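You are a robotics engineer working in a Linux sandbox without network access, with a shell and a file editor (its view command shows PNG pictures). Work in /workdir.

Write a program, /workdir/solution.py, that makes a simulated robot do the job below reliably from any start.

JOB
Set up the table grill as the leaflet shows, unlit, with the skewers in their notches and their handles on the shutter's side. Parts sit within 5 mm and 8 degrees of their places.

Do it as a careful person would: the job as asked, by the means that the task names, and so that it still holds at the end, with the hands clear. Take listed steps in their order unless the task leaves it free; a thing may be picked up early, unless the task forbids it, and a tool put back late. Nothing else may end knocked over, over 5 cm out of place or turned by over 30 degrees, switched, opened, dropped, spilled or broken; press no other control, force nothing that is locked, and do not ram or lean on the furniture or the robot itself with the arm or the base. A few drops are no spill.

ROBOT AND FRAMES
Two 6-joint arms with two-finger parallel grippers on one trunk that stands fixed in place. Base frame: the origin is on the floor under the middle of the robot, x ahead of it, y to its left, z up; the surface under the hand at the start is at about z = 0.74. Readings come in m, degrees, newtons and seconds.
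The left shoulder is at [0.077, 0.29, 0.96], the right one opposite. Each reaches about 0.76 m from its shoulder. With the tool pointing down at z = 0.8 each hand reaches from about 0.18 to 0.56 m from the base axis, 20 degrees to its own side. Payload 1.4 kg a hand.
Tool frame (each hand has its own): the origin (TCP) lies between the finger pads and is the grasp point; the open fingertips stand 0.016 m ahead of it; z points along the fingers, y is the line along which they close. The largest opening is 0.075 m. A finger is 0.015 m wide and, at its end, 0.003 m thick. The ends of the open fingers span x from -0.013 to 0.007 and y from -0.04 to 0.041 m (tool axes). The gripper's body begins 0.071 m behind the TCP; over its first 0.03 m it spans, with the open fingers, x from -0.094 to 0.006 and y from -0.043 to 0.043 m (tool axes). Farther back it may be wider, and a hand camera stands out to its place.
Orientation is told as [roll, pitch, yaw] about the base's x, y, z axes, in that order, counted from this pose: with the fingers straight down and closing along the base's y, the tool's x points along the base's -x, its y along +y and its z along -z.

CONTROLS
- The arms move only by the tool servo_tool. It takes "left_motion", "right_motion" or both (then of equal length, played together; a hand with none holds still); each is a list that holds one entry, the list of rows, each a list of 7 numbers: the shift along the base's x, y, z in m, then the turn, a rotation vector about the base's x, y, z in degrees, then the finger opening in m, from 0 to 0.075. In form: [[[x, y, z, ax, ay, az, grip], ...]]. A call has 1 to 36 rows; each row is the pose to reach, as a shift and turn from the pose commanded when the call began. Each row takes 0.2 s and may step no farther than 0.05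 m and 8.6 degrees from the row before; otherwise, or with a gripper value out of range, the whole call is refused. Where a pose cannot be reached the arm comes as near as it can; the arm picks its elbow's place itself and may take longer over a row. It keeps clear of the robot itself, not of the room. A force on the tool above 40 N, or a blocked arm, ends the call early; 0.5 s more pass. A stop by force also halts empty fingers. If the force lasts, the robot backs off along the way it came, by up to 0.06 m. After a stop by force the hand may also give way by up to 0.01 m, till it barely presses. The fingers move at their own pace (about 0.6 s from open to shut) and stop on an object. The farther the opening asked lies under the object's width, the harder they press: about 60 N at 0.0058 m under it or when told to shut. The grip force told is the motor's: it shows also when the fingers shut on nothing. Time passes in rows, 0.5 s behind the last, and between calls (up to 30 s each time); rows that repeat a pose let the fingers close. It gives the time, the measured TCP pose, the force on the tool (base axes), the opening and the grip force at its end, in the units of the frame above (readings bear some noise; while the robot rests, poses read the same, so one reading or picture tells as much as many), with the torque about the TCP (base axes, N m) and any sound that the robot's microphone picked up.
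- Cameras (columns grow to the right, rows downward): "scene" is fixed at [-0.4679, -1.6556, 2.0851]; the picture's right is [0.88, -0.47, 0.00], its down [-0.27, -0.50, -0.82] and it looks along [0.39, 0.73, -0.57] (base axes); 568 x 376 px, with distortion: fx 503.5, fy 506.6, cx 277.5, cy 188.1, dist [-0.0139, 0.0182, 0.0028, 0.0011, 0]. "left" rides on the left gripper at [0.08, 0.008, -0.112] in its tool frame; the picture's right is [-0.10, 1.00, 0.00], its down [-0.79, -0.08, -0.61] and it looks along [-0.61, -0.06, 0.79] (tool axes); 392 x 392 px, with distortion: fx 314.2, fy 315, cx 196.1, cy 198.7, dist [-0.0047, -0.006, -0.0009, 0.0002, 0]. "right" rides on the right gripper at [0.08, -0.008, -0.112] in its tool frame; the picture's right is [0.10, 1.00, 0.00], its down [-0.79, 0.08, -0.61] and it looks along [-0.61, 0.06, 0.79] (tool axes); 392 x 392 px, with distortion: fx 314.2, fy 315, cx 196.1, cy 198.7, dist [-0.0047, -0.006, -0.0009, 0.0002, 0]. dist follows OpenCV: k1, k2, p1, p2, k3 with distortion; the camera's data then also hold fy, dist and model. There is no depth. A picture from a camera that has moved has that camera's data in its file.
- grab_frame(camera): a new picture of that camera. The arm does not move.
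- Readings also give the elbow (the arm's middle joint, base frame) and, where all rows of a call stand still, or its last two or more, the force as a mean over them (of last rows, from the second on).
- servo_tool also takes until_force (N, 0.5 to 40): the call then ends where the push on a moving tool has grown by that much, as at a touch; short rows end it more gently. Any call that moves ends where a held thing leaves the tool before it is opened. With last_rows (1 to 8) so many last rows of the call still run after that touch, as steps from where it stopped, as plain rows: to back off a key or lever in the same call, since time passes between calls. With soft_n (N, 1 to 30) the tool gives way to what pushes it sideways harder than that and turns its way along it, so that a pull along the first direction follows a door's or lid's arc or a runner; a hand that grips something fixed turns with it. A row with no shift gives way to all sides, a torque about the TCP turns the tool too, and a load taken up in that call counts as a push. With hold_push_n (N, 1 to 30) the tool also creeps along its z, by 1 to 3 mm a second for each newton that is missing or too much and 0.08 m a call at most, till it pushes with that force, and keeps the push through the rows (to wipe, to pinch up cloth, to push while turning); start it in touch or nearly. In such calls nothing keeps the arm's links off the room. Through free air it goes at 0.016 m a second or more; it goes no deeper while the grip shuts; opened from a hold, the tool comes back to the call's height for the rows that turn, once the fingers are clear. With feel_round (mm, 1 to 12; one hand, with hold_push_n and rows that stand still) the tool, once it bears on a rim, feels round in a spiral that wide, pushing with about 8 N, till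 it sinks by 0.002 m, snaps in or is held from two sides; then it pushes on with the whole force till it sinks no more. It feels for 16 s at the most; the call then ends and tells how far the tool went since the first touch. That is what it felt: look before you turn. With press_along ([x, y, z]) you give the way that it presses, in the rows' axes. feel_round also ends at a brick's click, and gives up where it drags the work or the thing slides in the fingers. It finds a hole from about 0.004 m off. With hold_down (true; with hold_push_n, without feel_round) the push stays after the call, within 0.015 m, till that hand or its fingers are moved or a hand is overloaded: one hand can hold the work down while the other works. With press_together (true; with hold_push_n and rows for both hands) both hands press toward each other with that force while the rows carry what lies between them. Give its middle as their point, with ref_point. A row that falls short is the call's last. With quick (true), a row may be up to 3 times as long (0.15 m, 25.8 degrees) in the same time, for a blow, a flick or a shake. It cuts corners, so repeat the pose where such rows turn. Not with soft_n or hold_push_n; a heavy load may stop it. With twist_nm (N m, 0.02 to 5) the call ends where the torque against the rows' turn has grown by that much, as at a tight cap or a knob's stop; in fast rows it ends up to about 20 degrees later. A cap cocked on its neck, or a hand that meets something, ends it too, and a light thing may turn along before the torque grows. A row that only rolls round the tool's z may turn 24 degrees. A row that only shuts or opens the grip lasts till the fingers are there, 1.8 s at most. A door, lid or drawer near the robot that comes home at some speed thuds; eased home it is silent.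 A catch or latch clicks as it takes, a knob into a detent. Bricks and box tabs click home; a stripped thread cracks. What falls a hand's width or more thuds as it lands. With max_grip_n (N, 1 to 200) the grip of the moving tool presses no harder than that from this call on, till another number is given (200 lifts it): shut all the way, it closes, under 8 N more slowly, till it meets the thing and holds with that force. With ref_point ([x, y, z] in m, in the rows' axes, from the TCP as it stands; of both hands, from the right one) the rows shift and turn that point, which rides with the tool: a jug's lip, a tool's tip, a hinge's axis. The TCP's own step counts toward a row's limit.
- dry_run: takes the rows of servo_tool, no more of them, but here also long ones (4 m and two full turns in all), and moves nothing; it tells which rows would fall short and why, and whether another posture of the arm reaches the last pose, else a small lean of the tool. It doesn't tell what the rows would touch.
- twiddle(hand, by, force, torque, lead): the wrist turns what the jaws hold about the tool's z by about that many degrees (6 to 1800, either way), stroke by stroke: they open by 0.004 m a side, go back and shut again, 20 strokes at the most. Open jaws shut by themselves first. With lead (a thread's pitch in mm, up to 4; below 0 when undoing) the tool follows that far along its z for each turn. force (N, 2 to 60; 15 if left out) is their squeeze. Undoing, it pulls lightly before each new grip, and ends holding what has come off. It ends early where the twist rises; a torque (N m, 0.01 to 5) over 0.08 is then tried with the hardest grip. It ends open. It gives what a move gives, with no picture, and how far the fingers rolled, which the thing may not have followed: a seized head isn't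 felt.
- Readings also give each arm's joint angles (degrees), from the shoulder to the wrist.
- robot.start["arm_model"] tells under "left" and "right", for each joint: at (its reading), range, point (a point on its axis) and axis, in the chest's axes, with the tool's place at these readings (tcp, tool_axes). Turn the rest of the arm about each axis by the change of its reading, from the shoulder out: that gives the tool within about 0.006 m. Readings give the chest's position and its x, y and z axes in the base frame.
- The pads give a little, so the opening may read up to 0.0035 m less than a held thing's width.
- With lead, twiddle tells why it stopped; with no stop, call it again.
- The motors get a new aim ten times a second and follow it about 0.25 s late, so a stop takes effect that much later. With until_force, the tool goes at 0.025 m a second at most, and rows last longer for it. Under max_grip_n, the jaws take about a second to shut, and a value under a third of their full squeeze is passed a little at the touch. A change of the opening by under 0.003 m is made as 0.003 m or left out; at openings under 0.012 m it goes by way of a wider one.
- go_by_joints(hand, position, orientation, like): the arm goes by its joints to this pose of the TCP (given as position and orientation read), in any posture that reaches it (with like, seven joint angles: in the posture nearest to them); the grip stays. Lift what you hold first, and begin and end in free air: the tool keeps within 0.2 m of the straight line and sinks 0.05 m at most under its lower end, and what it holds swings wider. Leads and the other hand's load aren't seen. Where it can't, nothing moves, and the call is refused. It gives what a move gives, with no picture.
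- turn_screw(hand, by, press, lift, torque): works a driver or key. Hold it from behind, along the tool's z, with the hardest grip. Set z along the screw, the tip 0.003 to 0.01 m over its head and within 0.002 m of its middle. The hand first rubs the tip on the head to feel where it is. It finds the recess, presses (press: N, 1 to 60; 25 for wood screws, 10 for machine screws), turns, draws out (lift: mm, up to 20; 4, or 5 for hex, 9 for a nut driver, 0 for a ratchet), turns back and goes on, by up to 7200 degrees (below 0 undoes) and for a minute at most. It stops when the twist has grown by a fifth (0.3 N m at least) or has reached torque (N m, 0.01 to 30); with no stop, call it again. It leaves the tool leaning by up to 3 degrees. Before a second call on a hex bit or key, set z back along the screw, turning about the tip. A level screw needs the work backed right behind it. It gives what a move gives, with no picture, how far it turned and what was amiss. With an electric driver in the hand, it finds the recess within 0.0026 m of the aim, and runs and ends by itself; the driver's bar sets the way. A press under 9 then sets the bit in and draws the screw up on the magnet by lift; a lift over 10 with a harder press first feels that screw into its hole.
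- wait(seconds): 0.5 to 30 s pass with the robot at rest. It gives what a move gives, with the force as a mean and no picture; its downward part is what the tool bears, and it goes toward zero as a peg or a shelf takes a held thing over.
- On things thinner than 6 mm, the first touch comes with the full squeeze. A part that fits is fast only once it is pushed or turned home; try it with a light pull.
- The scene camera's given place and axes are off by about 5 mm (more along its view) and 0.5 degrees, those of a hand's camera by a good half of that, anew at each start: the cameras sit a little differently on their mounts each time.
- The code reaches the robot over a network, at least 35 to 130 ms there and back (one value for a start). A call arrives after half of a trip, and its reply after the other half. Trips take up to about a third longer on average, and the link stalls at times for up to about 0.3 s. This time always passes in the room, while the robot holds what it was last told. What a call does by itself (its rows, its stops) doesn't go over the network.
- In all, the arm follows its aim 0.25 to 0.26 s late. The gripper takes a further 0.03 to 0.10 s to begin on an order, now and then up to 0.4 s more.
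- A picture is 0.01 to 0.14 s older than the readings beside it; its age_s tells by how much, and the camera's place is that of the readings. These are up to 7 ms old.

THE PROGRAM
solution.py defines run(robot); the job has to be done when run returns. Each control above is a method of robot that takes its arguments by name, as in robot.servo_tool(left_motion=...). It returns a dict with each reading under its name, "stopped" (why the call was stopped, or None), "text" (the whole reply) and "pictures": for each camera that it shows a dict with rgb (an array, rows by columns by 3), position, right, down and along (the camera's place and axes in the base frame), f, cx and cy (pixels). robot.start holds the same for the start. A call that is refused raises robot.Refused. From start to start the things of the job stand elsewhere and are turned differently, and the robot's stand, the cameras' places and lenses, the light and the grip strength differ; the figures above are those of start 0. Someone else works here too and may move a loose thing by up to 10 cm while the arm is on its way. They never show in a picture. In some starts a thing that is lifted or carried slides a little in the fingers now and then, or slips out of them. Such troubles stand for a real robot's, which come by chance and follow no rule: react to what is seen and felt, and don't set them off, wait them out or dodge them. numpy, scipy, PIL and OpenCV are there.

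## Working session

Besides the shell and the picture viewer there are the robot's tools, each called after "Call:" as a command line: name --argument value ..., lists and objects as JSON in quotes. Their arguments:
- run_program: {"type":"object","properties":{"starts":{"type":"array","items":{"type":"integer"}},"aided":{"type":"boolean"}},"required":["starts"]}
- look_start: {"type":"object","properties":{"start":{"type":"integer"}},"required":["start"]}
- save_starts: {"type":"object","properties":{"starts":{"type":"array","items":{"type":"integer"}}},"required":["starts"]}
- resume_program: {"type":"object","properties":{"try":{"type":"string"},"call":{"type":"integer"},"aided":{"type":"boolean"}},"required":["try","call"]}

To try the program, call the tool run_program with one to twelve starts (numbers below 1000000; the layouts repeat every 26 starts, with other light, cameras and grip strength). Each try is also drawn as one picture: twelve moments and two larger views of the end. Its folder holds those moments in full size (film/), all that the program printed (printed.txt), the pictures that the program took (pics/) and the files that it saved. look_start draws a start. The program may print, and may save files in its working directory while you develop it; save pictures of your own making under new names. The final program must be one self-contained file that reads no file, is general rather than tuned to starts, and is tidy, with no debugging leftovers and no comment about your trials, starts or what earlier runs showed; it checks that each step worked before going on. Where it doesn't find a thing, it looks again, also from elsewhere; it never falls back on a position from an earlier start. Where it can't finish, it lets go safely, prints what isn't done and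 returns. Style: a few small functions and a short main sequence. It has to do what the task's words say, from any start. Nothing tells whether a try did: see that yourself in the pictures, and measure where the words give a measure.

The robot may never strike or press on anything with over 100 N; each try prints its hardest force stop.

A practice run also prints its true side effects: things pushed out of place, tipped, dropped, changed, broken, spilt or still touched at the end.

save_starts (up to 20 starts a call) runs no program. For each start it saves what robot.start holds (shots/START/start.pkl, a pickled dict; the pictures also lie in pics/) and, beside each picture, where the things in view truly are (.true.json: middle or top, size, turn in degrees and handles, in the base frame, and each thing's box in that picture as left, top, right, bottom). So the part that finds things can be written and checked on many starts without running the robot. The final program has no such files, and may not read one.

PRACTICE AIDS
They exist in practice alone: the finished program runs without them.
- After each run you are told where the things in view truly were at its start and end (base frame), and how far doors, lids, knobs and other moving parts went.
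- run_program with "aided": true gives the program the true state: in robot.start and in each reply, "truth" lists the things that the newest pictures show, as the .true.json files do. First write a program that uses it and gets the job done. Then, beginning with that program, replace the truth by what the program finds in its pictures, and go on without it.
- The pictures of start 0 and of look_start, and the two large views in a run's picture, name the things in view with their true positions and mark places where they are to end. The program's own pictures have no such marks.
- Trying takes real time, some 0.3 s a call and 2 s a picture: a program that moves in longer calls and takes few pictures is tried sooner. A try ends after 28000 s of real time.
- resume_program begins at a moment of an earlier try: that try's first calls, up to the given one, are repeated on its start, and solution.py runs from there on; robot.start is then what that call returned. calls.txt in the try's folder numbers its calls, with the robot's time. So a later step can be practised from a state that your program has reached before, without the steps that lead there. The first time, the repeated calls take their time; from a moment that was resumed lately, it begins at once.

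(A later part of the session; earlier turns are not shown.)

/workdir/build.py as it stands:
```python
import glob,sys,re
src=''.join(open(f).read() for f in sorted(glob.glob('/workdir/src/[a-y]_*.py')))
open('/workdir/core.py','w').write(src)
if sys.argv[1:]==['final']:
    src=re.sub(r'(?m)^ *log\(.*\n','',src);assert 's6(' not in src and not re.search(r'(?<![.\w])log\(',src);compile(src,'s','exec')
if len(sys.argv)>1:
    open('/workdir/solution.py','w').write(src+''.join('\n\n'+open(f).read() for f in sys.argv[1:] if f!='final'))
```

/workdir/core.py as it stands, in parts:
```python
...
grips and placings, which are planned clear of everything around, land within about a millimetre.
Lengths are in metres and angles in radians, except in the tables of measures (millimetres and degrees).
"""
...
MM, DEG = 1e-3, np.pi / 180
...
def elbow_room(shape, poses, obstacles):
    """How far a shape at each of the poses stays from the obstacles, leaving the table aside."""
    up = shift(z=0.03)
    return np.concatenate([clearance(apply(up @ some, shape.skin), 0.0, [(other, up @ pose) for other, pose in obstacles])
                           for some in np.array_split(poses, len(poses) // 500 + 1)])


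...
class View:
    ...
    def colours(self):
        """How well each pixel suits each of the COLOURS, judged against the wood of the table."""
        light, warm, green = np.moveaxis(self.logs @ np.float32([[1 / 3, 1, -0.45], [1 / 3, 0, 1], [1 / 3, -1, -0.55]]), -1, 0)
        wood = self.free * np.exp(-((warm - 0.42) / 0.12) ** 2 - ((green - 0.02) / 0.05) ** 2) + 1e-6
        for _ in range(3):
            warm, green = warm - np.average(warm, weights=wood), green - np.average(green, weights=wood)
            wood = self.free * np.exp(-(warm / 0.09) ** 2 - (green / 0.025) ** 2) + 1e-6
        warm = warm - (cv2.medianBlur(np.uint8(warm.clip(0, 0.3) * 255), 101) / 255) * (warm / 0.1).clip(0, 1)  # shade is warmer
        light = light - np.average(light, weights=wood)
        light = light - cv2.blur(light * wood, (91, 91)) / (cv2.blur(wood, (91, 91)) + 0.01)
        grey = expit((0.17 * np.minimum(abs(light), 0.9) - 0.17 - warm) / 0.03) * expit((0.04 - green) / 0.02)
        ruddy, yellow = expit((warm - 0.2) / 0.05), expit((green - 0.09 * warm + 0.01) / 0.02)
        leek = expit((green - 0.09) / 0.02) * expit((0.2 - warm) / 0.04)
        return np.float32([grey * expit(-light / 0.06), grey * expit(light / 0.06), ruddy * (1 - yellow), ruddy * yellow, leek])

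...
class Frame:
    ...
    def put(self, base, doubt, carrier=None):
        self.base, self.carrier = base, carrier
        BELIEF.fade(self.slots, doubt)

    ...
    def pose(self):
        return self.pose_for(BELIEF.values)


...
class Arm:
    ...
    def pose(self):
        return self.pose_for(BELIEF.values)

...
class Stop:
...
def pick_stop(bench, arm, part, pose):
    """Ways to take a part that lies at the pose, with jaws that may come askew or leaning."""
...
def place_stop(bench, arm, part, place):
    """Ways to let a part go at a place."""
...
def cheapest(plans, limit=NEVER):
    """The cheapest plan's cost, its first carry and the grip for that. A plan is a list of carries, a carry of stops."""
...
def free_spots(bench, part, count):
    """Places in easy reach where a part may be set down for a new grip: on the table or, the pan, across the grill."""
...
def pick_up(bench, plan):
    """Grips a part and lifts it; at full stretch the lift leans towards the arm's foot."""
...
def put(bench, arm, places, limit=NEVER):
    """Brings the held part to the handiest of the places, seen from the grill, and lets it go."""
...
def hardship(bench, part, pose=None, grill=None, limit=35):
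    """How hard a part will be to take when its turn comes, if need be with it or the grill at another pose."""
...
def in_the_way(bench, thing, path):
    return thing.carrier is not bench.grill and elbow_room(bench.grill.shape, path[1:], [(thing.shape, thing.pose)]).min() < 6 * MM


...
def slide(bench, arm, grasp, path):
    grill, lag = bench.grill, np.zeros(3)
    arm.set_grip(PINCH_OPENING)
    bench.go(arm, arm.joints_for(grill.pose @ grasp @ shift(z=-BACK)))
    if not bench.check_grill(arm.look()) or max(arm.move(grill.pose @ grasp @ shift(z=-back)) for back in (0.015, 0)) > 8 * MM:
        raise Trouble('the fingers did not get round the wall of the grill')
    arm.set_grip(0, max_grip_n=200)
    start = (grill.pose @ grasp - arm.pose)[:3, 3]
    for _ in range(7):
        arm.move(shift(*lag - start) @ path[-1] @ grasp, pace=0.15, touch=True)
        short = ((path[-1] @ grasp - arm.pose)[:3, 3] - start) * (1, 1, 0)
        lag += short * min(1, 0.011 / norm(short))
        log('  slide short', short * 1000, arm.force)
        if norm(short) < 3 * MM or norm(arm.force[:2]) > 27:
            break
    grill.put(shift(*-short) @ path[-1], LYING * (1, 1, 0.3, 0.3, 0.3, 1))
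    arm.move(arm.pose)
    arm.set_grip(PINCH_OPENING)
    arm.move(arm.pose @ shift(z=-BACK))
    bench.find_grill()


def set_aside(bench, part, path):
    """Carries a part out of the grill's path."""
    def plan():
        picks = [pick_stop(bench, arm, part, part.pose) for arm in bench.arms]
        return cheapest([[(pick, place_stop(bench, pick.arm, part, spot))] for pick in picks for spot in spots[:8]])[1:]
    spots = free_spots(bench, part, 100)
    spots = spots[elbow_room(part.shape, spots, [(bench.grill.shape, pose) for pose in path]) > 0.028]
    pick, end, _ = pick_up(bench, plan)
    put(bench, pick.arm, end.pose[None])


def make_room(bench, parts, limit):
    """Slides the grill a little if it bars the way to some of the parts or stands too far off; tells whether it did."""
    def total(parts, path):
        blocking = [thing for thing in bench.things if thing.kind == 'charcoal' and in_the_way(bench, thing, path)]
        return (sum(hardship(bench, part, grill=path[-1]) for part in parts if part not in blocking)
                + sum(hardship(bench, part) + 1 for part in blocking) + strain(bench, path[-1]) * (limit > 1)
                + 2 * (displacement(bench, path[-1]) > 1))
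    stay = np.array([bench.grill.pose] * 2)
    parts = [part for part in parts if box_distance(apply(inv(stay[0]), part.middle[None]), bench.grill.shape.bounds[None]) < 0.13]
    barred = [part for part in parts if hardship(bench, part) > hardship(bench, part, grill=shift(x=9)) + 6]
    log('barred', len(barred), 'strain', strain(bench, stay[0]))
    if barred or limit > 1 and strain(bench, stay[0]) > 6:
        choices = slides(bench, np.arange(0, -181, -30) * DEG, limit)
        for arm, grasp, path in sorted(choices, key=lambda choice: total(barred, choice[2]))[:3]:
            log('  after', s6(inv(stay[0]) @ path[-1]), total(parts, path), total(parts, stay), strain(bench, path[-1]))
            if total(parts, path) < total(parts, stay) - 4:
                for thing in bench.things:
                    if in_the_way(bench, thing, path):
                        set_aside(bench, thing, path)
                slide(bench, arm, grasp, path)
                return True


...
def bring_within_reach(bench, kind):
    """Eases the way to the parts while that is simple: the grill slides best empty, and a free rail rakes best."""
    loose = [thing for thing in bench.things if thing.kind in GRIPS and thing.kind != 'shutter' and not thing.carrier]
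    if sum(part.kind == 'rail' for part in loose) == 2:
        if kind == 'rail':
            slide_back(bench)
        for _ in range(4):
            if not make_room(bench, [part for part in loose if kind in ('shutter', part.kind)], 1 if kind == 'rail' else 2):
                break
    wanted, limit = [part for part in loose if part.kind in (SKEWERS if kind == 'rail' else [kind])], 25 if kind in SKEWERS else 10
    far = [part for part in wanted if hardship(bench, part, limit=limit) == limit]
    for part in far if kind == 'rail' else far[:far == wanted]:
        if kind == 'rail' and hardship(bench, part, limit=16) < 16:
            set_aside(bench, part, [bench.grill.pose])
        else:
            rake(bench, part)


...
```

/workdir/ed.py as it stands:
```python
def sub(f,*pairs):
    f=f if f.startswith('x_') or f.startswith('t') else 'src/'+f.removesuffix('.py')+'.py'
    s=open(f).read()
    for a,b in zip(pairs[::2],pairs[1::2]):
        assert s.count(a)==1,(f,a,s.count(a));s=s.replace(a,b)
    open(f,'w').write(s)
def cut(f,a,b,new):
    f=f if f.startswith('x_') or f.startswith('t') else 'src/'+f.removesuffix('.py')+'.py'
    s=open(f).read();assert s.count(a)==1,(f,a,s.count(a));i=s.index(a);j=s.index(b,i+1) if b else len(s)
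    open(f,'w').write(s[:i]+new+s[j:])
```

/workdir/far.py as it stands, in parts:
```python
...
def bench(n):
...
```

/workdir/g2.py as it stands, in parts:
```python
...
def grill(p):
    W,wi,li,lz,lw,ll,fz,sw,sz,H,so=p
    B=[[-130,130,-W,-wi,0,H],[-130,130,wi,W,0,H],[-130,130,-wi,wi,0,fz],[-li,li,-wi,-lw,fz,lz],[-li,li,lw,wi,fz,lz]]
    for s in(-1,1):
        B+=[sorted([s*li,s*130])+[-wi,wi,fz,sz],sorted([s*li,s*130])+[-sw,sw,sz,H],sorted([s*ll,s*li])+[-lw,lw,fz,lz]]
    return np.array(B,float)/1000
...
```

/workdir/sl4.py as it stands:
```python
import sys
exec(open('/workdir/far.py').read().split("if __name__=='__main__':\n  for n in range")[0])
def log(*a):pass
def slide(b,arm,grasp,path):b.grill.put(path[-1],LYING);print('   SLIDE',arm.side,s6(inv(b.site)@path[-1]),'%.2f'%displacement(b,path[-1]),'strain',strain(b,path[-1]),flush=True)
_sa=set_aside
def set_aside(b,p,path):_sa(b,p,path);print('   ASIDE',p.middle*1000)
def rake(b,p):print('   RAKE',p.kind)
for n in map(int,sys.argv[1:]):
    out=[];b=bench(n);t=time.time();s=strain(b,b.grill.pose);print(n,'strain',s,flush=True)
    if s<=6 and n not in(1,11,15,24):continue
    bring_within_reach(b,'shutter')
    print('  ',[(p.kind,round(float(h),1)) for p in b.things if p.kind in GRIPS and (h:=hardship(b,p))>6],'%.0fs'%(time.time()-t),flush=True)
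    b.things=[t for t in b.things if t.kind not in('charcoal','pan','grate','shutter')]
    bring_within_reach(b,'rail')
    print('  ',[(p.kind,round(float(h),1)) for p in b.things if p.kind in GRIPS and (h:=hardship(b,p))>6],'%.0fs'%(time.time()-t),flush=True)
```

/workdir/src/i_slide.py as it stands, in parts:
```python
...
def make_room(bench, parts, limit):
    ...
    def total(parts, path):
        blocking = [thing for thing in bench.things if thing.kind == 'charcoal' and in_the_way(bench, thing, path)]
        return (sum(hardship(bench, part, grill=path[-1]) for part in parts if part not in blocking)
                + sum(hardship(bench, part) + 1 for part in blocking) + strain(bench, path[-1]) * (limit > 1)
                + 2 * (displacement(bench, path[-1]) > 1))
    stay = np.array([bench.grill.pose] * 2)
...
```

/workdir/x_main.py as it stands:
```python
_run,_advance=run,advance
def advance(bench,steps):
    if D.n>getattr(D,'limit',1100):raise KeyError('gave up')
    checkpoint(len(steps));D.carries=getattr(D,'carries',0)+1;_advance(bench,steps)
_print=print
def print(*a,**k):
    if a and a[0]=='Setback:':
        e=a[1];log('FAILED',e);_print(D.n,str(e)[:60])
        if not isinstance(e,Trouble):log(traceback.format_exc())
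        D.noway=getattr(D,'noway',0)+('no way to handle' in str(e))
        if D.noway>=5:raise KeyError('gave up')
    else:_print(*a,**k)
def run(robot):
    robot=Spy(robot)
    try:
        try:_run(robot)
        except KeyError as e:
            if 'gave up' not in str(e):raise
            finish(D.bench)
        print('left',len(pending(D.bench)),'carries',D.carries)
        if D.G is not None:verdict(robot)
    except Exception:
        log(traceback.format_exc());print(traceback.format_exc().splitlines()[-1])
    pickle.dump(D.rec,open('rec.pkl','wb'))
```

```bash
cd /workdir; cat > e44.py <<'EOF'
from ed import *
cut('i_slide',"def set_aside(","def make_room(",'''def set_aside(bench, part, path):
    """Carries a part to a handy spot off the grill's path; tells whether there was a way to."""
    def plans():
        picks = [pick_stop(bench, arm, part, part.pose) for arm in bench.arms]
        return [[(pick, place_stop(bench, pick.arm, part, spot))] for pick in picks for spot in spots[:16]]
    spots = free_spots(bench, part, 100)
    spots = spots[elbow_room(part.shape, spots, [(bench.grill.shape, pose) for pose in path]) > 0.027]
    if len(spots) and cheapest(plans(), 40)[1]:
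        pick, end, _ = pick_up(bench, lambda: cheapest(plans())[1:])
        put(bench, pick.arm, end.pose[None])
        return True


''')
sub('i_slide',"""            if total(parts, path) < total(parts, stay) - 4:
                for thing in bench.things:
                    if in_the_way(bench, thing, path):
                        set_aside(bench, thing, path)
""","""            if total(parts, path) < total(parts, stay) - 4 and all(
                    set_aside(bench, thing, path) for thing in bench.things if in_the_way(bench, thing, path)):
""","""        lag += short * min(1, 0.011 / norm(short))
""","""        lag += short * min(1, 0.011 / norm(short))
        lag[Z] = max(lag[Z] + 0.7 * MM * (arm.force[Z] - 2), 0)  # a hand that bears down adds to the friction
""")
sub('j_main',"""        if kind == 'rail' and hardship(bench, part, limit=16) < 16:
            set_aside(bench, part, [bench.grill.pose])
        else:
""","""        if not (kind == 'rail' and hardship(bench, part, limit=16) < 16 and set_aside(bench, part, [bench.grill.pose])):
""")
sub('a_geo',"Lengths are in","Lengths are in")
sub('b_see',"each of the COLOURS,","each of the five colours,")
EOF
PYTHONPATH=. python e44.py; sed -i 's/^def set_aside(b,p,path):.*/def set_aside(b,p,path):r=_sa(b,p,path);print("   ASIDE",r,p.middle*1000,flush=True);return r/' sl4.py; python build.py x_dbg.py x_main.py; export OMP_NUM_THREADS=1; (timeout 130 python sl4.py 8 > /tmp/a.txt 2>&1 &  timeout 130 python sl4.py 16 23 > /tmp/b.txt 2>&1; wait); cat /tmp/a.txt /tmp/b.txt; ls runs/030_start586
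```

```text
8 strain 62
   ASIDE True [446.089 369.578 751.5  ]
   SLIDE right (11.0 -19.1 0.0|0.0 0.0 -16.4) 0.75 strain 22
   ASIDE True [549.531 384.592 751.5  ]
   SLIDE right (19.9 -56.0 0.0|0.0 0.0 -8.6) 1.38 strain 8
   SLIDE left (-0.6 -64.0 0.0|0.0 0.0 0.8) 1.49 strain 2
   [('leek', 6.5), ('chicken', 14.1)] 50s
   SLIDE right (-0.9 -42.0 0.0|0.0 0.0 19.8) 0.98 strain 28
   ASIDE True [ 470.549 -275.503  750.3  ]
   [('leek', 6.5)] 63s
16 strain 62
   ASIDE True [ 526.825 -367.778  751.5  ]
   SLIDE right (-19.0 -32.9 0.0|0.0 0.0 -28.4) 1.29 strain 14
   SLIDE left (-17.9 -70.9 0.0|0.0 0.0 -0.0) 1.70 strain 0
   [('charcoal', 35.0), ('leek', 35.0)] 36s
   SLIDE left (-6.9 -51.8 0.0|0.0 0.0 -16.4) 1.22 strain 10
   SLIDE right (-12.1 -30.5 0.0|0.0 0.0 0.0) 0.76 strain 30
   RAKE leek
   [('leek', 35.0)] 44s
23 strain 60
   ASIDE True [443.548 447.749 751.5  ]
   SLIDE left (0.0 -38.0 0.0|0.0 0.0 32.8) 1.49 strain 0
   [('charcoal', 35.0), ('leek', 35.0)] 37s
   SLIDE left (-1.1 -16.0 0.0|0.0 0.0 16.4) 0.74 strain 20
   RAKE leek
   [('leek', 35.0)] 39s
calls.txt
ck
film
film.png
log.txt
ov
pics
printed.txt
rec.pkl
solution.py
```

```bash
cd /workdir; sed -i 's/+ 2 \* (displacement(bench, path\[-1\]) > 1))/+ 6.5 * (displacement(bench, path[-1]) > 1))/' src/i_slide.py; python build.py x_dbg.py x_main.py; export OMP_NUM_THREADS=1; (timeout 100 python sl4.py 8 > /tmp/a.txt 2>&1 &  timeout 100 python sl4.py 23 16 > /tmp/b.txt 2>&1; wait); cat /tmp/a.txt /tmp/b.txt; cp -r src /tmp/src_031; python -c "
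import random;r=random.SystemRandom();print([ (n,n%26) for n in r.sample(range(1000,100000),7)])"
```

```text
8 strain 62
   ASIDE True [446.089 369.578 751.5  ]
   SLIDE right (11.0 -19.1 0.0|0.0 0.0 -16.4) 0.75 strain 22
   ASIDE True [549.531 384.592 751.5  ]
   SLIDE right (19.9 -56.0 0.0|0.0 0.0 -8.6) 1.38 strain 8
   SLIDE left (-0.6 -64.0 0.0|0.0 0.0 0.8) 1.49 strain 2
   [('leek', 6.5), ('chicken', 14.1)] 46s
   SLIDE right (-0.9 -42.0 0.0|0.0 0.0 19.8) 0.98 strain 28
   ASIDE True [ 470.549 -275.503  750.3  ]
   [('leek', 6.5)] 58s
23 strain 60
   ASIDE True [489.752 459.309 751.5  ]
   SLIDE left (0.0 -38.0 0.0|0.0 0.0 21.5) 0.98 strain 6
   [('charcoal', 35.0), ('leek', 35.0)] 35s
   RAKE leek
   [('leek', 35.0)] 40s
16 strain 62
   ASIDE True [ 563.981 -350.597  751.5  ]
   SLIDE right (-19.0 -32.9 0.0|0.0 0.0 -28.4) 1.29 strain 14
   SLIDE left (-17.9 -70.9 0.0|0.0 0.0 -0.0) 1.70 strain 0
   [('charcoal', 35.0), ('leek', 35.0)] 33s
   SLIDE left (-6.9 -51.8 0.0|0.0 0.0 -16.4) 1.22 strain 10
   SLIDE right (9.0 -36.7 0.0|0.0 0.0 -0.0) 0.88 strain 24
   RAKE leek
   [('leek', 35.0)] 40s
[(11962, 2), (81670, 4), (97912, 22), (11635, 13), (13398, 8), (64755, 15), (94743, 25)]
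```

Call:
run_program --starts '[11962,81670,97912,11635,13398,64755,94743]' --aided false

```text
start 11962: the program ran to its end; ended at 1040 s after 530 calls; force stops 0; side effects: none; picture: runs/031_start11962/film.png
truly, at the start (base frame, m): ash pan middle [0.57, -0.198, 0.752], turned 89.0 degrees; fire grate middle [0.281, -0.158, 0.752], turned 114.0 degrees; fire grate middle [0.428, -0.162, 0.752], turned -86.0 degrees; charcoal stick middle [0.279, -0.29, 0.751], turned -2.0 degrees; charcoal stick middle [0.397, -0.278, 0.751], turned 24.0 degrees; charcoal stick middle [0.36, 0.121, 0.751], turned -90.0 degrees; charcoal stick middle [0.351, 0.018, 0.751], turned -90.0 degrees; vent shutter middle [0.268, 0.321, 0.766], turned -106.0 degrees; skewer rail middle [0.268, 0.057, 0.752], turned -88.0 degrees; skewer rail middle [0.317, 0.065, 0.752], turned -90.0 degrees; chicken skewer middle [0.369, 0.372, 0.754], turned -13.0 degrees; leek skewer middle [0.51, 0.341, 0.754], turned -13.0 degrees; chicken skewer middle [0.416, 0.362, 0.754], turned -13.0 degrees; leek skewer middle [0.605, 0.169, 0.75], turned -15.0 degrees; chicken skewer middle [0.463, 0.351, 0.754], turned -13.0 degrees; clay table grill middle [0.461, 0.062, 0.79], turned -90.0 degrees
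truly, at the end (base frame, m): ash pan middle [0.467, 0.064, 0.772], turned 89.0 degrees; fire grate middle [0.467, 0.121, 0.798], turned 90.0 degrees; fire grate middle [0.467, 0.006, 0.798], turned -90.0 degrees; charcoal stick middle [0.444, 0.008, 0.803], turned -91.0 degrees; charcoal stick middle [0.493, 0.006, 0.803], turned 93.0 degrees; charcoal stick middle [0.49, 0.117, 0.803], turned -96.0 degrees; charcoal stick middle [0.443, 0.118, 0.803], turned -89.0 degrees; vent shutter middle [0.397, 0.063, 0.779], turned 90.0 degrees; skewer rail middle [0.424, 0.063, 0.839], turned -90.0 degrees; skewer rail middle [0.509, 0.061, 0.839], turned 90.0 degrees; chicken skewer middle [0.45, 0.063, 0.846], turned -90.0 degrees; leek skewer middle [0.45, 0.106, 0.846], turned -90.0 degrees; chicken skewer middle [0.45, 0.151, 0.846], turned -91.0 degrees; leek skewer middle [0.448, 0.019, 0.846], turned -90.0 degrees; chicken skewer middle [0.449, -0.026, 0.846], turned -90.0 degrees; shutter holder middle [0.268, 0.321, 0.748], turned -105.0 degrees
270 stopped in row 5 (right hand): the held thing left the tool;
The grill is set up.
left 0 carries 17

start 81670: the program ran to its end; ended at 1398 s after 678 calls; force stops 0; side effects: none; picture: runs/031_start81670/film.png
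truly, at the start (base frame, m): ash pan middle [0.55, -0.053, 0.752], turned -84.0 degrees; fire grate middle [0.292, -0.005, 0.752], turned -91.0 degrees; fire grate middle [0.411, -0.007, 0.752], turned -92.0 degrees; charcoal stick middle [0.278, -0.105, 0.751], turned -13.0 degrees; charcoal stick middle [0.316, 0.091, 0.751], turned -5.0 degrees; charcoal stick middle [0.61, 0.264, 0.751], turned -62.0 degrees; charcoal stick middle [0.582, 0.119, 0.751], turned -98.0 degrees; vent shutter middle [0.27, 0.527, 0.766], turned -91.0 degrees; skewer rail middle [0.265, 0.278, 0.752], turned -87.0 degrees; skewer rail middle [0.218, 0.231, 0.752], turned -85.0 degrees; chicken skewer middle [0.338, 0.45, 0.754], turned 180.0 degrees; leek skewer middle [0.493, 0.483, 0.754], turned 5.0 degrees; chicken skewer middle [0.397, 0.476, 0.754], turned 5.0 degrees; leek skewer middle [0.609, 0.57, 0.75], turned -119.0 degrees; chicken skewer middle [0.445, 0.48, 0.754], turned 5.0 degrees; shutter holder middle [0.27, 0.527, 0.748], turned -91.0 degrees
truly, at the end (base frame, m): ash pan middle [0.467, 0.214, 0.772], turned -91.0 degrees; fire grate middle [0.466, 0.27, 0.798], turned -90.0 degrees; fire grate middle [0.467, 0.159, 0.798], turned 90.0 degrees; charcoal stick middle [0.492, 0.269, 0.803], turned -91.0 degrees; charcoal stick middle [0.442, 0.157, 0.803], turned -91.0 degrees; charcoal stick middle [0.488, 0.155, 0.803], turned -90.0 degrees; charcoal stick middle [0.442, 0.267, 0.803], turned -89.0 degrees; vent shutter middle [0.397, 0.213, 0.779], turned 90.0 degrees; skewer rail middle [0.51, 0.211, 0.839], turned -90.0 degrees; skewer rail middle [0.422, 0.213, 0.839], turned 90.0 degrees; chicken skewer middle [0.45, 0.125, 0.846], turned -90.0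 degrees; leek skewer middle [0.449, 0.257, 0.846], turned -90.0 degrees; chicken skewer middle [0.449, 0.301, 0.846], turned -90.0 degrees; leek skewer middle [0.453, 0.169, 0.846], turned -90.0 degrees; chicken skewer middle [0.449, 0.213, 0.846], turned -90.0 degrees; drilled slat middle [0.256, -0.279, 0.75], turned 0.0 degrees
287 the charcoal is not where it was
332 the charcoal is not where it was
381 the fingers did not get round the charcoal
The grill is set up.
left 0 carries 20

start 97912: the program ran to its end; ended at 946 s after 477 calls; force stops 0; side effects: none; picture: runs/031_start97912/film.png
truly, at the start (base frame, m): ash pan middle [0.707, 0.252, 0.752], turned 151.0 degrees; fire grate middle [0.443, 0.086, 0.752], turned -67.0 degrees; fire grate middle [0.565, 0.175, 0.752], turned -73.0 degrees; charcoal stick middle [0.525, -0.014, 0.751], turned 101.0 degrees; charcoal stick middle [0.638, 0.082, 0.751], turned 65.0 degrees; charcoal stick middle [0.297, 0.346, 0.751], turned -35.0 degrees; charcoal stick middle [0.438, 0.542, 0.751], turned -150.0 degrees; skewer rail middle [0.256, 0.242, 0.752], turned 143.0 degrees; skewer rail middle [0.307, 0.253, 0.752], turned -45.0 degrees; chicken skewer middle [0.179, 0.526, 0.754], turned 41.0 degrees; leek skewer middle [0.288, 0.62, 0.754], turned 41.0 degrees; chicken skewer middle [0.215, 0.557, 0.754], turned 41.0 degrees; leek skewer middle [0.31, 0.688, 0.754], turned 42.0 degrees; chicken skewer middle [0.251, 0.589, 0.754], turned 41.0 degrees; clay table grill middle [0.423, 0.37, 0.79], turned -45.0 degrees; shutter holder middle [0.104, 0.458, 0.748], turned -34.0 degrees
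truly, at the end (base frame, m): ash pan middle [0.426, 0.374, 0.772], turned 135.0 degrees; fire grate middle [0.387, 0.416, 0.798], turned -45.0 degrees; fire grate middle [0.466, 0.336, 0.798], turned 135.0 degrees; charcoal stick middle [0.373, 0.397, 0.803], turned 134.0 degrees; charcoal stick middle [0.449, 0.316, 0.803], turned -43.0 degrees; charcoal stick middle [0.484, 0.351, 0.803], turned -45.0 degrees; charcoal stick middle [0.404, 0.431, 0.803], turned 132.0 degrees; vent shutter middle [0.378, 0.324, 0.779], turned 135.0 degrees; skewer rail middle [0.397, 0.342, 0.839], turned 135.0 degrees; skewer rail middle [0.458, 0.404, 0.839], turned -45.0 degrees; chicken skewer middle [0.353, 0.424, 0.846], turned -45.0 degrees; leek skewer middle [0.384, 0.394, 0.846], turned -45.0 degrees; chicken skewer middle [0.415, 0.362, 0.846], turned -45.0 degrees; leek skewer middle [0.446, 0.33, 0.846], turned -45.0 degrees; chicken skewer middle [0.478, 0.3, 0.846], turned -45.0 degrees; clay table grill middle [0.423, 0.37, 0.79], turned -45.0 degrees
The grill is set up.
left 0 carries 16

start 11635: the program ran to its end; ended at 1803 s after 817 calls; force stops 0; side effects: none; picture: runs/031_start11635/film.png
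truly, at the start (base frame, m): ash pan middle [0.687, -0.237, 0.752], turned 84.0 degrees; fire grate middle [0.4, -0.219, 0.752], turned -4.0 degrees; fire grate middle [0.574, -0.196, 0.752], turned 89.0 degrees; charcoal stick middle [0.362, -0.325, 0.751], turned 1.0 degrees; charcoal stick middle [0.534, -0.321, 0.751], turned -95.0 degrees; charcoal stick middle [0.441, 0.099, 0.751], turned -93.0 degrees; charcoal stick middle [0.454, -0.095, 0.751], turned 89.0 degrees; vent shutter middle [0.358, 0.3, 0.766], turned -85.0 degrees; skewer rail middle [0.351, 0.003, 0.752], turned -81.0 degrees; skewer rail middle [0.403, 0.053, 0.752], turned -89.0 degrees; chicken skewer middle [0.435, 0.316, 0.754], turned -1.0 degrees; leek skewer middle [0.579, 0.313, 0.754], turned -1.0 degrees; chicken skewer middle [0.483, 0.315, 0.754], turned -1.0 degrees; leek skewer middle [0.627, 0.312, 0.754], turned -1.0 degrees; chicken skewer middle [0.714, 0.244, 0.75], turned 164.0 degrees; shutter holder middle [0.358, 0.3, 0.748], turned -85.0 degrees
truly, at the end (base frame, m): charcoal stick middle [0.57, -0.022, 0.803], turned -96.0 degrees; charcoal stick middle [0.576, 0.089, 0.803], turned -89.0 degrees; vent shutter middle [0.48, 0.039, 0.779], turned -94.0 degrees; skewer rail middle [0.507, 0.037, 0.839], turned 87.0 degrees; skewer rail middle [0.592, 0.031, 0.839], turned -93.0 degrees; chicken skewer middle [0.538, 0.123, 0.846], turned -94.0 degrees; leek skewer middle [0.533, 0.08, 0.846], turned -94.0 degrees; chicken skewer middle [0.534, 0.036, 0.846], turned -94.0 degrees; leek skewer middle [0.532, -0.008, 0.846], turned -94.0 degrees; chicken skewer middle [0.527, -0.052, 0.846], turned -93.0 degrees; shutter holder middle [0.358, 0.3, 0.748],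 turned -86.0 degrees; drilled slat middle [0.356, -0.479, 0.75], turned 0.0 degrees; drilled slat middle [0.412, -0.479, 0.75], turned 0.0 degrees
246 the fingers did not get round the charcoal
381 stopped in row 5 (right hand): the held thing left the tool;
545 the fingers did not get round the leek
672 the chicken was not gripped well
719 the chicken was not gripped well
The grill is set up.
left 0 carries 23

start 13398: the program ran to its end; ended at 1014 s after 433 calls; force stops 0; side effects: none; picture: runs/031_start13398/film.png
truly, at the start (base frame, m): ash pan middle [0.727, -0.308, 0.752], turned -81.0 degrees; fire grate middle [0.428, -0.236, 0.752], turned -87.0 degrees; fire grate middle [0.561, -0.264, 0.752], turned -81.0 degrees; charcoal stick middle [0.415, -0.363, 0.751], turned 5.0 degrees; charcoal stick middle [0.586, -0.395, 0.751], turned -25.0 degrees; charcoal stick middle [0.509, 0.039, 0.751], turned -88.0 degrees; charcoal stick middle [0.506, -0.069, 0.751], turned -93.0 degrees; vent shutter middle [0.414, 0.271, 0.766], turned -107.0 degrees; skewer rail middle [0.402, -0.018, 0.752], turned -90.0 degrees; skewer rail middle [0.455, -0.017, 0.752], turned -85.0 degrees; chicken skewer middle [0.49, 0.226, 0.754], turned 0.0 degrees; leek skewer middle [0.608, 0.225, 0.754], turned 175.0 degrees; chicken skewer middle [0.538, 0.226, 0.754], turned 0.0 degrees; leek skewer middle [0.682, 0.226, 0.754], turned 0.0 degrees; chicken skewer middle [0.75, 0.158, 0.75], turned -171.0 degrees; shutter holder middle [0.414, 0.271, 0.748], turned -107.0 degrees
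truly, at the end (base frame, m): ash pan middle [0.727, -0.308, 0.752], turned -81.0 degrees; fire grate middle [0.428, -0.236, 0.752], turned -87.0 degrees; fire grate middle [0.561, -0.264, 0.752], turned -81.0 degrees; charcoal stick middle [0.415, -0.363, 0.751], turned 5.0 degrees; charcoal stick middle [0.586, -0.395, 0.751], turned -25.0 degrees; charcoal stick middle [0.437, 0.365, 0.751], turned -173.0 degrees; charcoal stick middle [0.582, 0.356, 0.751], turned -4.0 degrees; vent shutter middle [0.411, 0.268, 0.766], turned -106.0 degrees; skewer rail middle [0.402, -0.018, 0.752], turned -90.0 degrees; skewer rail middle [0.455, -0.017, 0.752], turned -85.0 degrees; chicken skewer middle [0.49, 0.226, 0.754], turned 0.0 degrees; leek skewer middle [0.608, 0.225, 0.754], turned 175.0 degrees; chicken skewer middle [0.538, 0.226, 0.754], turned 0.0 degrees; leek skewer middle [0.682, 0.226, 0.754], turned 0.0 degrees; chicken skewer middle [0.75, 0.158, 0.75], turned -171.0 degrees; shutter holder middle [0.413, 0.268, 0.748], turned -106.0 degrees
102 stopped in row 7 (left hand): the held thing left the tool; 
217 stopped in row 5 (left hand): the held thing left the tool; 
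263 no way to handle the shutter
303 no way to handle the shutter
343 no way to handle the shutter
387 no way to handle the shutter
427 no way to handle the shutter
left 15 carries 7

start 64755: the program ran to its end; ended at 1218 s after 599 calls; force stops 0; side effects: none; picture: runs/031_start64755/film.png
truly, at the start (base frame, m): ash pan middle [0.6, -0.317, 0.752], turned 100.0 degrees; fire grate middle [0.33, -0.264, 0.752], turned -95.0 degrees; fire grate middle [0.469, -0.25, 0.752], turned -77.0 degrees; charcoal stick middle [0.321, -0.377, 0.751], turned 1.0 degrees; charcoal stick middle [0.461, -0.385, 0.751], turned 0.0 degrees; charcoal stick middle [0.629, -0.024, 0.751], turned -92.0 degrees; charcoal stick middle [0.406, -0.1, 0.751], turned -89.0 degrees; vent shutter middle [0.287, 0.147, 0.766], turned -87.0 degrees; skewer rail middle [0.301, -0.057, 0.752], turned -93.0 degrees; skewer rail middle [0.357, -0.016, 0.752], turned -85.0 degrees; chicken skewer middle [0.382, 0.252, 0.754], turned -1.0 degrees; leek skewer middle [0.655, 0.15, 0.75], turned 9.0 degrees; chicken skewer middle [0.43, 0.251, 0.754], turned -1.0 degrees; leek skewer middle [0.568, 0.291, 0.754], turned 177.0 degrees; chicken skewer middle [0.478, 0.25, 0.754], turned -1.0 degrees; shutter holder middle [0.287, 0.147, 0.748], turned -87.0 degrees
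truly, at the end (base frame, m): fire grate middle [0.51, -0.083, 0.798], turned 98.0 degrees; fire grate middle [0.495, 0.027, 0.798], turned -82.0 degrees; charcoal stick middle [0.518, 0.03, 0.803], turned -86.0 degrees; charcoal stick middle [0.533, -0.08, 0.803], turned -84.0 degrees; charcoal stick middle [0.485, -0.086, 0.803], turned 98.0 degrees; charcoal stick middle [0.472, 0.022, 0.803], turned -81.0 degrees; vent shutter middle [0.432, -0.038, 0.779], turned -83.0 degrees; skewer rail middle [0.544, -0.023, 0.839], turned 98.0 degrees; skewer rail middle [0.459, -0.034, 0.839], turned 98.0 degrees; chicken skewer middle [0.485, -0.031, 0.846], turned -82.0 degrees; leek skewer middle [0.491, -0.074, 0.846], turned -82.0 degrees; chicken skewer middle [0.497, -0.118, 0.846], turned -82.0 degrees; leek skewer middle [0.48, 0.013, 0.846], turned -83.0 degrees; chicken skewer middle [0.473, 0.056, 0.846], turned -83.0 degrees; shutter holder middle [0.287, 0.147, 0.748], turned -87.0 degrees; drilled slat middle [0.306, -0.529, 0.75], turned 0.0 degrees
The grill is set up.
left 0 carries 20

start 94743: the program ran to its end; ended at 1127 s after 514 calls; force stops 0; side effects: none; picture: runs/031_start94743/film.png
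truly, at the start (base frame, m): ash pan middle [0.523, -0.204, 0.752], turned -89.0 degrees; fire grate middle [0.279, -0.176, 0.752], turned -86.0 degrees; fire grate middle [0.402, -0.173, 0.752], turned -90.0 degrees; charcoal stick middle [0.298, -0.285, 0.751], turned 7.0 degrees; charcoal stick middle [0.403, -0.28, 0.751], turned -5.0 degrees; charcoal stick middle [0.345, 0.131, 0.751], turned -78.0 degrees; charcoal stick middle [0.359, 0.007, 0.751], turned -90.0 degrees; vent shutter middle [0.26, 0.332, 0.766], turned -86.0 degrees; skewer rail middle [0.233, 0.091, 0.752], turned 81.0 degrees; skewer rail middle [0.291, 0.065, 0.752], turned -86.0 degrees; chicken skewer middle [0.332, 0.329, 0.754], turned 0.0 degrees; leek skewer middle [0.643, 0.352, 0.75], turned 13.0 degrees; chicken skewer middle [0.38, 0.329, 0.754], turned 0.0 degrees; leek skewer middle [0.524, 0.33, 0.754], turned 0.0 degrees; chicken skewer middle [0.428, 0.33, 0.754], turned 0.0 degrees; clay table grill middle [0.46, 0.063, 0.79], turned -90.0 degrees
truly, at the end (base frame, m): ash pan middle [0.466, 0.062, 0.772], turned -90.0 degrees; fire grate middle [0.465, 0.12, 0.798], turned -90.0 degrees; fire grate middle [0.467, 0.007, 0.798], turned -90.0 degrees; charcoal stick middle [0.443, 0.005, 0.803], turned 89.0 degrees; charcoal stick middle [0.489, 0.005, 0.803], turned 90.0 degrees; charcoal stick middle [0.493, 0.12, 0.803], turned -92.0 degrees; charcoal stick middle [0.441, 0.118, 0.803], turned 91.0 degrees; vent shutter middle [0.397, 0.063, 0.779], turned -90.0 degrees; skewer rail middle [0.423, 0.02, 0.826], turned 90.0 degrees; skewer rail middle [0.51, 0.063, 0.839], turned 90.0 degrees; chicken skewer middle [0.332, 0.329, 0.754], turned 0.0 degrees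; leek skewer middle [0.643, 0.352, 0.75], turned 13.0 degrees; chicken skewer middle [0.38, 0.329, 0.754], turned 0.0 degrees; leek skewer middle [0.524, 0.33, 0.754], turned 0.0 degrees; chicken skewer middle [0.428, 0.33, 0.754], turned 0.0 degrees; shutter holder middle [0.26, 0.332, 0.748], turned -86.0 degrees
349 no way to handle the rail
388 no way to handle the rail
428 no way to handle the rail
470 no way to handle the rail
508 no way to handle the rail
left 6 carries 15
```

```bash
cd /workdir; grep -nE "ends|rail|FAILED|bottom|inside|entry|nudged|release|grip " runs/031_start94743/log.txt | awk -F'[][]' '$2<60 && /rail|ends/ || $2>283 && $2<390' | cut -c1-170 | head -90
```

```text
455:[284]   grip 26.9 -> 27.4
457:[286]   grip 75.0 -> 75.0
477:[291]   grip 25.0 -> 25.0
479:[294]   loc l rail 0.92*/0.91 261 moved (0.5 -0.0 0.1|0.0 -0.1 0.1) vs truth 
480:[294]   loc l rail 0.81*/0.83 167 moved (-0.4 0.2 -0.2|0.1 -0.2 0.0) vs truth 
482:[296]   loc l rail 0.89*/0.90 273 moved (-0.0 -0.1 0.0|-0.0 -0.1 0.0) vs truth 
486:[300]   grip 0.0 -> 8.8
490:[304]   loc l rail 0.81*/0.81/0.80 134 moved (-0.2 0.1 0.2|-0.4 0.1 -0.0) vs truth 
493:[304]   release (-0.0 0.0 6.4|-0.0 -0.0 180.0) opening 20
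494:[304]   entry (array([ 1, -1]), 1)
497:[307]   loc l rail 0.82*/0.84/0.85 134 moved (-0.0 -0.0 0.0|-0.1 0.0 0.0) vs truth 
502:[311]   inside [ 1.   7.6 -0. ] top 1.3
504:[313]   loc l rail 0.80*/0.82/0.82 135 moved (-0.1 0.0 0.2|-0.0 0.0 0.0) vs truth 
506:[313]   bottom rail [-1.3  1.1 -0.3] top 0.6
508:[314]   nudged [ 0.3  0.8 -0.3]
509:[314]   before release 
510:[315]   grip 20.3 -> 19.8
512:[317]   grip 75.0 -> 74.6
515:[319]   inspect rail 0.80 (0.8 -0.4 0.2|-0.4 0.0 -0.1)
516:[319]   inspected rail 0.80/0.82/0.83 err  
517:[319] PLACED rail (-0.8 0.4 0.2|-0.1 -0.6 179.9) True
526:[320]   grip 25.0 -> 24.6
528:[322]   loc l rail 0.88*/0.88 332 moved (-1.0 0.5 0.4|-0.0 0.1 -0.1) vs truth 
530:[324]   loc l rail 0.89*/0.90 305 moved (0.4 0.1 0.2|0.2 0.0 0.1) vs truth 
534:[328]   grip 0.0 -> 8.8
538:[331]   loc l rail 0.80*/0.81/0.83 138 moved (0.8 -0.2 0.7|0.5 -0.1 0.4) vs truth 
541:[331]   release (0.0 0.0 3.4|-0.0 0.0 180.0) opening 20
542:[331]   entry (array([ 1, -1]), 1)
545:[334]   loc l rail 0.82*/0.85/0.86 138 moved (0.1 -0.0 0.1|0.1 -0.0 0.0) vs truth 
550:[337]   inside [2.1 6.8 0.2] top 0.4
552:[339]   loc l rail 0.85*/0.88 138 moved (0.0 -0.0 0.1|-0.0 0.1 -0.0) vs truth 
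554:[339]   bottom rail [ 1.3  1.3 -0.7] top 0.2
556:[340]   nudged [0.3 3.  0.1]
557:[340]   before release 
558:[341]   grip 20.3 -> 20.8
560:[343]   grip 75.0 -> 74.9
563:[345]   inspect rail 0.87 (-1.5 -0.5 -18.7|-0.2 9.0 -0.2)
566:[347]   inspect rail 0.61 (0.2 0.9 -0.1|-1.6 0.0 0.2)
569:[349]   inspect rail 0.87 (-1.7 -0.6 -19.2|-0.6 9.8 -0.3)
570:[349]   inspected rail 0.58/0.73/0.87 err  
571:[349] PLACED rail (1.7 0.6 -19.2|-15.4 -1.0 179.0) False
574:[349] TROUBLE in cheapest : no way to handle the rail
575:[349] FAILED no way to handle the rail
578:[352]   grip 75.0 -> 74.9
579:[353]   grip 75.0 -> 75.0
582:[355]   inspect rail 0.91 (0.3 -0.0 0.0|-0.7 -0.0 -0.0)
585:[357]   inspect rail 0.85 (0.0 0.0 0.1|-0.2 0.1 -0.1)
588:[359]   inspect rail 0.87 (-0.0 0.1 0.1|0.1 0.0 -0.0)
589:[359]   inspected rail 0.87/0.86 err  
622:[388] things Counter({'charcoal': 4, 'chicken': 3, 'grate': 2, 'rail': 2, 'leek': 2, 'leaflet': 1, 'pan': 1, 'shutter': 1, 'platter': 1, 'holder': 1}) 16s
625:[388] TROUBLE in cheapest : no way to handle the rail
626:[388] FAILED no way to handle the rail
```

```bash
cd /workdir; grep -nE "barred|after|slide|FAILED|release|CHECKPOINT|things|loc . (shutter|holder)" runs/031_start13398/log.txt | cut -c1-170 | head -70
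```

```text
63:[50]   loc l holder 0.81 193 moved (1.6 -0.2 0.5|0.2 -0.1 -2.6) vs truth 
64:[50] things Counter({'charcoal': 4, 'chicken': 3, 'grate': 2, 'rail': 2, 'leek': 2, 'leaflet': 1, 'pan': 1, 'platter': 1, 'holder': 1, 'shutter': 1}) 27s
65:[50] CHECKPOINT 15 cpu 31 wall 151
76:[50] barred 0 strain 64
133:[50]   after (11.0 -19.1 -0.0|-0.0 0.0 -16.4) 76.0 119.0 20
166:[64]   release (-0.0 0.0 2.0|-0.0 0.0 180.0) opening 35
175:[71]   before release 
186:[82]   slide short [-13.7  -4.4  -0. ] [ 8.9  0.2 -0.3]
188:[83]   slide short [-6.3 -1.8 -0. ] [10.5  5.   0. ]
190:[84]   slide short [-1.9 -0.8 -0. ] [ 7.3  4.5 -2.4]
210:[89] barred 0 strain 22
257:[89]   after (-0.0 -22.0 -0.0|0.0 0.0 0.0) 78.0 88.0 12
292:[101]   release (0.0 0.0 -1.0|0.0 0.0 0.0) opening 34
295:[102] FAILED stopped in row 7 (left hand): the held thing left the tool; the commanded pose is now the measured one
356:[150]   loc l holder 0.85 196 moved (0.3 -0.6 -0.2|-0.1 -0.1 1.3) vs truth 
357:[150] things Counter({'charcoal': 4, 'chicken': 3, 'grate': 2, 'rail': 2, 'leek': 2, 'leaflet': 1, 'pan': 1, 'platter': 1, 'holder': 1, 'shutter': 1}) 24s
358:[150] CHECKPOINT 15 cpu 137 wall 528
373:[150] barred 0 strain 22
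400:[150]   after (0.0 -22.0 -0.0|0.0 -0.0 0.0) 77.0 87.0 12
422:[157]   slide short [-14.5   2.6  -0. ] [11.3  0.7  0. ]
424:[158]   slide short [-10.6   1.2  -0. ] [12.  -0.6 -0.5]
426:[159]   slide short [-6.1  0.5 -0. ] [12.5 -0.2 -0.5]
428:[160]   slide short [-4. -0. -0.] [15.8  1.8 -0.8]
430:[161]   slide short [ 2.6 -0.4 -0. ] [11.  -0.5 -1.4]
450:[166] barred 0 strain 14
475:[166]   after (0.0 -38.0 0.0|0.0 0.0 21.5) 72.5 79.0 0
499:[170]   loc l holder 0.90*/0.92 96 moved (0.2 0.1 0.4|0.2 -0.1 0.1) vs truth 
511:[178]   release (-0.0 0.0 -1.0|0.0 0.0 0.0) opening 35
520:[185]   before release 
531:[196]   slide short [-6.4 -8.2 -0. ] [ 5.2  4.4 -0.3]
533:[197]   slide short [ 1.7 -4.4 -0. ] [ 5.7  8.5 -0.3]
535:[198]   slide short [ 3.3 -1.9 -0. ] [ 0.2  9.4 -1.1]
537:[199]   slide short [ 4.1 -0.4 -0. ] [-2.   9.  -1.1]
539:[200]   slide short [ 3.7 -0.2 -0. ] [-7.6  6.5  0.3]
541:[201]   slide short [ 2.6  0.1 -0. ] [-8.4  6.3 -0.1]
561:[206] barred 0 strain 0
566:[210]   loc l holder 0.96 123 moved (1.3 0.2 -0.5|-0.0 -0.3 -0.3) vs truth 
567:[210]   loc l shutter 0.85 150 moved (0.2 0.3 0.2|0.7 -0.1 -0.1) vs truth 
569:[212]   loc l holder 0.93 144 moved (2.8 -0.2 -1.1|-0.2 -0.4 -0.2) vs truth 
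570:[212]   loc l shutter 0.95 150 moved (0.3 0.1 0.2|-0.5 0.1 -0.1) vs truth 
577:[217] FAILED stopped in row 5 (left hand): the held thing left the tool; the commanded pose is now the measured one
636:[263]   loc l holder 0.80 196 moved (-2.1 0.7 0.1|-0.2 -0.2 -1.5) vs truth 
637:[263]   loc l shutter 0.00 0 moved (0.0 0.0 0.0|0.0 -0.0 0.0) vs truth 
638:[263] things Counter({'charcoal': 4, 'chicken': 3, 'grate': 2, 'rail': 2, 'leek': 2, 'leaflet': 1, 'pan': 1, 'platter': 1, 'holder': 1, 'shutter': 1}) 31s
639:[263] CHECKPOINT 15 cpu 206 wall 875
652:[263] barred 0 strain 0
655:[263] FAILED no way to handle the shutter
706:[303]   loc l holder 0.67 195 moved (1.8 1.8 -0.3|0.2 -0.1 -1.2) vs truth 
707:[303]   loc r shutter 0.00 0 moved (-0.0 -0.0 0.0|-0.0 0.0 -0.0) vs truth 
708:[303] things Counter({'charcoal': 4, 'chicken': 3, 'grate': 2, 'rail': 2, 'leek': 2, 'leaflet': 1, 'pan': 1, 'platter': 1, 'holder': 1, 'shutter': 1}) 28s
709:[303] CHECKPOINT 15 cpu 242 wall 1029
724:[303] barred 0 strain 0
727:[303] FAILED no way to handle the shutter
779:[343]   loc l holder 0.66 196 moved (0.9 0.3 0.0|-0.2 -0.1 -1.5) vs truth 
780:[343]   loc r shutter 0.00 0 moved (0.0 -0.0 -0.0|0.0 0.0 0.0) vs truth 
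781:[343] things Counter({'charcoal': 4, 'chicken': 3, 'grate': 2, 'rail': 2, 'leek': 2, 'leaflet': 1, 'pan': 1, 'platter': 1, 'holder': 1, 'shutter': 1}) 30s
782:[343] CHECKPOINT 15 cpu 281 wall 1187
797:[343] barred 0 strain 0
800:[343] FAILED no way to handle the shutter
855:[387]   loc l holder 0.77 196 moved (-2.5 0.7 0.1|0.1 -0.1 -0.9) vs truth 
856:[387]   loc r shutter 0.00 0 moved (0.0 0.0 -0.0|-0.0 0.0 -0.0) vs truth 
857:[387] things Counter({'charcoal': 4, 'chicken': 3, 'grate': 2, 'rail': 2, 'leek': 2, 'leaflet': 1, 'pan': 1, 'platter': 1, 'holder': 1, 'shutter': 1}) 30s
858:[387] CHECKPOINT 15 cpu 319 wall 1343
873:[387] barred 0 strain 0
876:[387] FAILED no way to handle the shutter
928:[427]   loc l holder 0.66 195 moved (3.5 1.3 -0.1|-0.0 -0.1 -1.2) vs truth 
929:[427]   loc l shutter 0.00 0 moved (-0.0 -0.0 0.0|-0.0 -0.0 0.0) vs truth 
930:[427] things Counter({'charcoal': 4, 'chicken': 3, 'grate': 2, 'rail': 2, 'leek': 2, 'leaflet': 1, 'pan': 1, 'platter': 1, 'holder': 1, 'shutter': 1}) 29s
931:[427] CHECKPOINT 15 cpu 355 wall 1493
946:[427] barred 0 strain 0
```

```bash
cd /workdir; grep -nE "ends|loc . rail|things" runs/031_start94743/log.txt | cut -c1-150 | head -14; echo; grep -hE " ends" runs/03[01]_*/log.txt | awk '{print $3,$4}' | sort -k2 -n | awk '{printf "%s:%s  ",$1,$2}'; echo; python - <<'EOF'
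import sys
sys.argv=['x']
import os
os.system("ls runs/031_start94743/ov | head -60 | tr '\\n' ' '")
EOF
```

```text
61:[67]   loc l rail 0.94 419 moved (-3.5 0.4 0.6|-0.7 0.2 0.5) vs truth 
64:[69]   ends 1 0.90 (22.4 -1.0 0.0|0.0 -0.0 -0.0)
65:[69]   loc l rail 0.91 360 moved (0.0 -1.0 -0.0|0.0 -0.0 -0.0) vs truth 
66:[69]   loc r rail 0.79 382 moved (0.1 1.8 0.3|-0.0 0.1 0.7) vs truth 
69:[71]   ends 0 0.87 (0.5 -0.2 0.0|0.0 -0.0 0.2)
80:[71] things Counter({'charcoal': 4, 'chicken': 3, 'grate': 2, 'rail': 2, 'leek': 2, 'leaflet': 1, 'pan': 1, 'platter': 1, 'holder': 1, 'shutter': 1
237:[157]   loc r rail 0.66*/0.68 88 moved (-0.0 0.0 -0.0|-0.0 0.0 -0.0) vs truth 
238:[157]   loc r rail 0.81*/0.83 49 moved (-0.6 0.9 0.3|-0.1 -0.0 -0.1) vs truth 
291:[185]   loc l rail 0.69*/0.70 148 moved (0.0 0.0 0.0|-0.0 -0.0 0.0) vs truth 
292:[185]   loc l rail 0.83*/0.72 213 moved (1.0 0.4 0.0|0.1 -0.0 -0.0) vs truth 
387:[239]   loc l rail 0.89*/0.86 171 moved (1.2 -0.1 -0.1|-0.1 -0.0 -0.1) vs truth 
479:[294]   loc l rail 0.92*/0.91 261 moved (0.5 -0.0 0.1|0.0 -0.1 0.1) vs truth 
480:[294]   loc l rail 0.81*/0.83 167 moved (-0.4 0.2 -0.2|0.1 -0.2 0.0) vs truth 
482:[296]   loc l rail 0.89*/0.90 273 moved (-0.0 -0.1 0.0|-0.0 -0.1 0.0) vs truth 

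0:0.71  -1:0.75  0:0.75  0:0.75  1:0.75  0:0.76  0:0.76  1:0.76  -1:0.77  -1:0.77  0:0.77  1:0.77  -1:0.78  0:0.78  1:0.78  1:0.78  1:0.78  -1:0.80  -1:0.80  0:0.80  0:0.80  0:0.80  1:0.80  1:0.80  -2:0.81  0:0.81  1:0.81  -1:0.82  -1:0.82  -1:0.83  -1:0.83  0:0.83  0:0.83  0:0.83  -1:0.84  0:0.84  1:0.84  1:0.84  1:0.84  1:0.84  1:0.84  -1:0.85  0:0.85  0:0.85  0:0.85  1:0.85  2:0.85  -1:0.86  0:0.86  1:0.86  -1:0.87  -1:0.87  0:0.87  0:0.87  1:0.87  1:0.88  1:0.88  -1:0.89  0:0.89  1:0.89  1:0.89  1:0.89  0:0.90  0:0.90  0:0.90  1:0.90  0:0.91  0:0.92  0:0.92  0:0.92  -1:0.93  -1:0.95  0:0.95  0:0.95  0:0.95  0:0.96  0:0.96  0:0.97  
003.jpg 005.jpg 007.jpg 011.jpg 013.jpg 015.jpg 017.jpg 019.jpg 021.jpg 025.jpg 030.jpg 032.jpg 034.jpg 038.jpg 040.jpg 044.jpg 046.jpg 050.jpg 053.jpg 057.jpg 059.jpg 063.jpg 065.jpg 067.jpg 069.jpg 071.jpg 074.jpg 076.jpg 083.jpg 086.jpg 091.jpg 096.jpg 099.jpg 102.jpg 104.jpg 111.jpg 114.jpg 120.jpg 125.jpg 129.jpg 131.jpg 138.jpg 141.jpg 148.jpg 153.jpg 157.jpg 159.jpg 166.jpg 169.jpg 176.jpg 181.jpg 185.jpg 187.jpg 194.jpg 197.jpg 201.jpg 206.jpg 208.jpg 212.jpg 214.jpg 
```

```bash
cd /workdir; python - <<'EOF'
from PIL import Image
import glob,os
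fs=['067','069','071','322','331','345']
im=Image.new('RGB',(3*560,2*560))
for i,f in enumerate(fs):
    p='runs/031_start94743/ov/%s.jpg'%f
    if os.path.exists(p):im.paste(Image.open(p).resize((560,560)),(i%3*560,i//3*560))
im.save('view/a.png')
EOF
```

```text
(no output)
```

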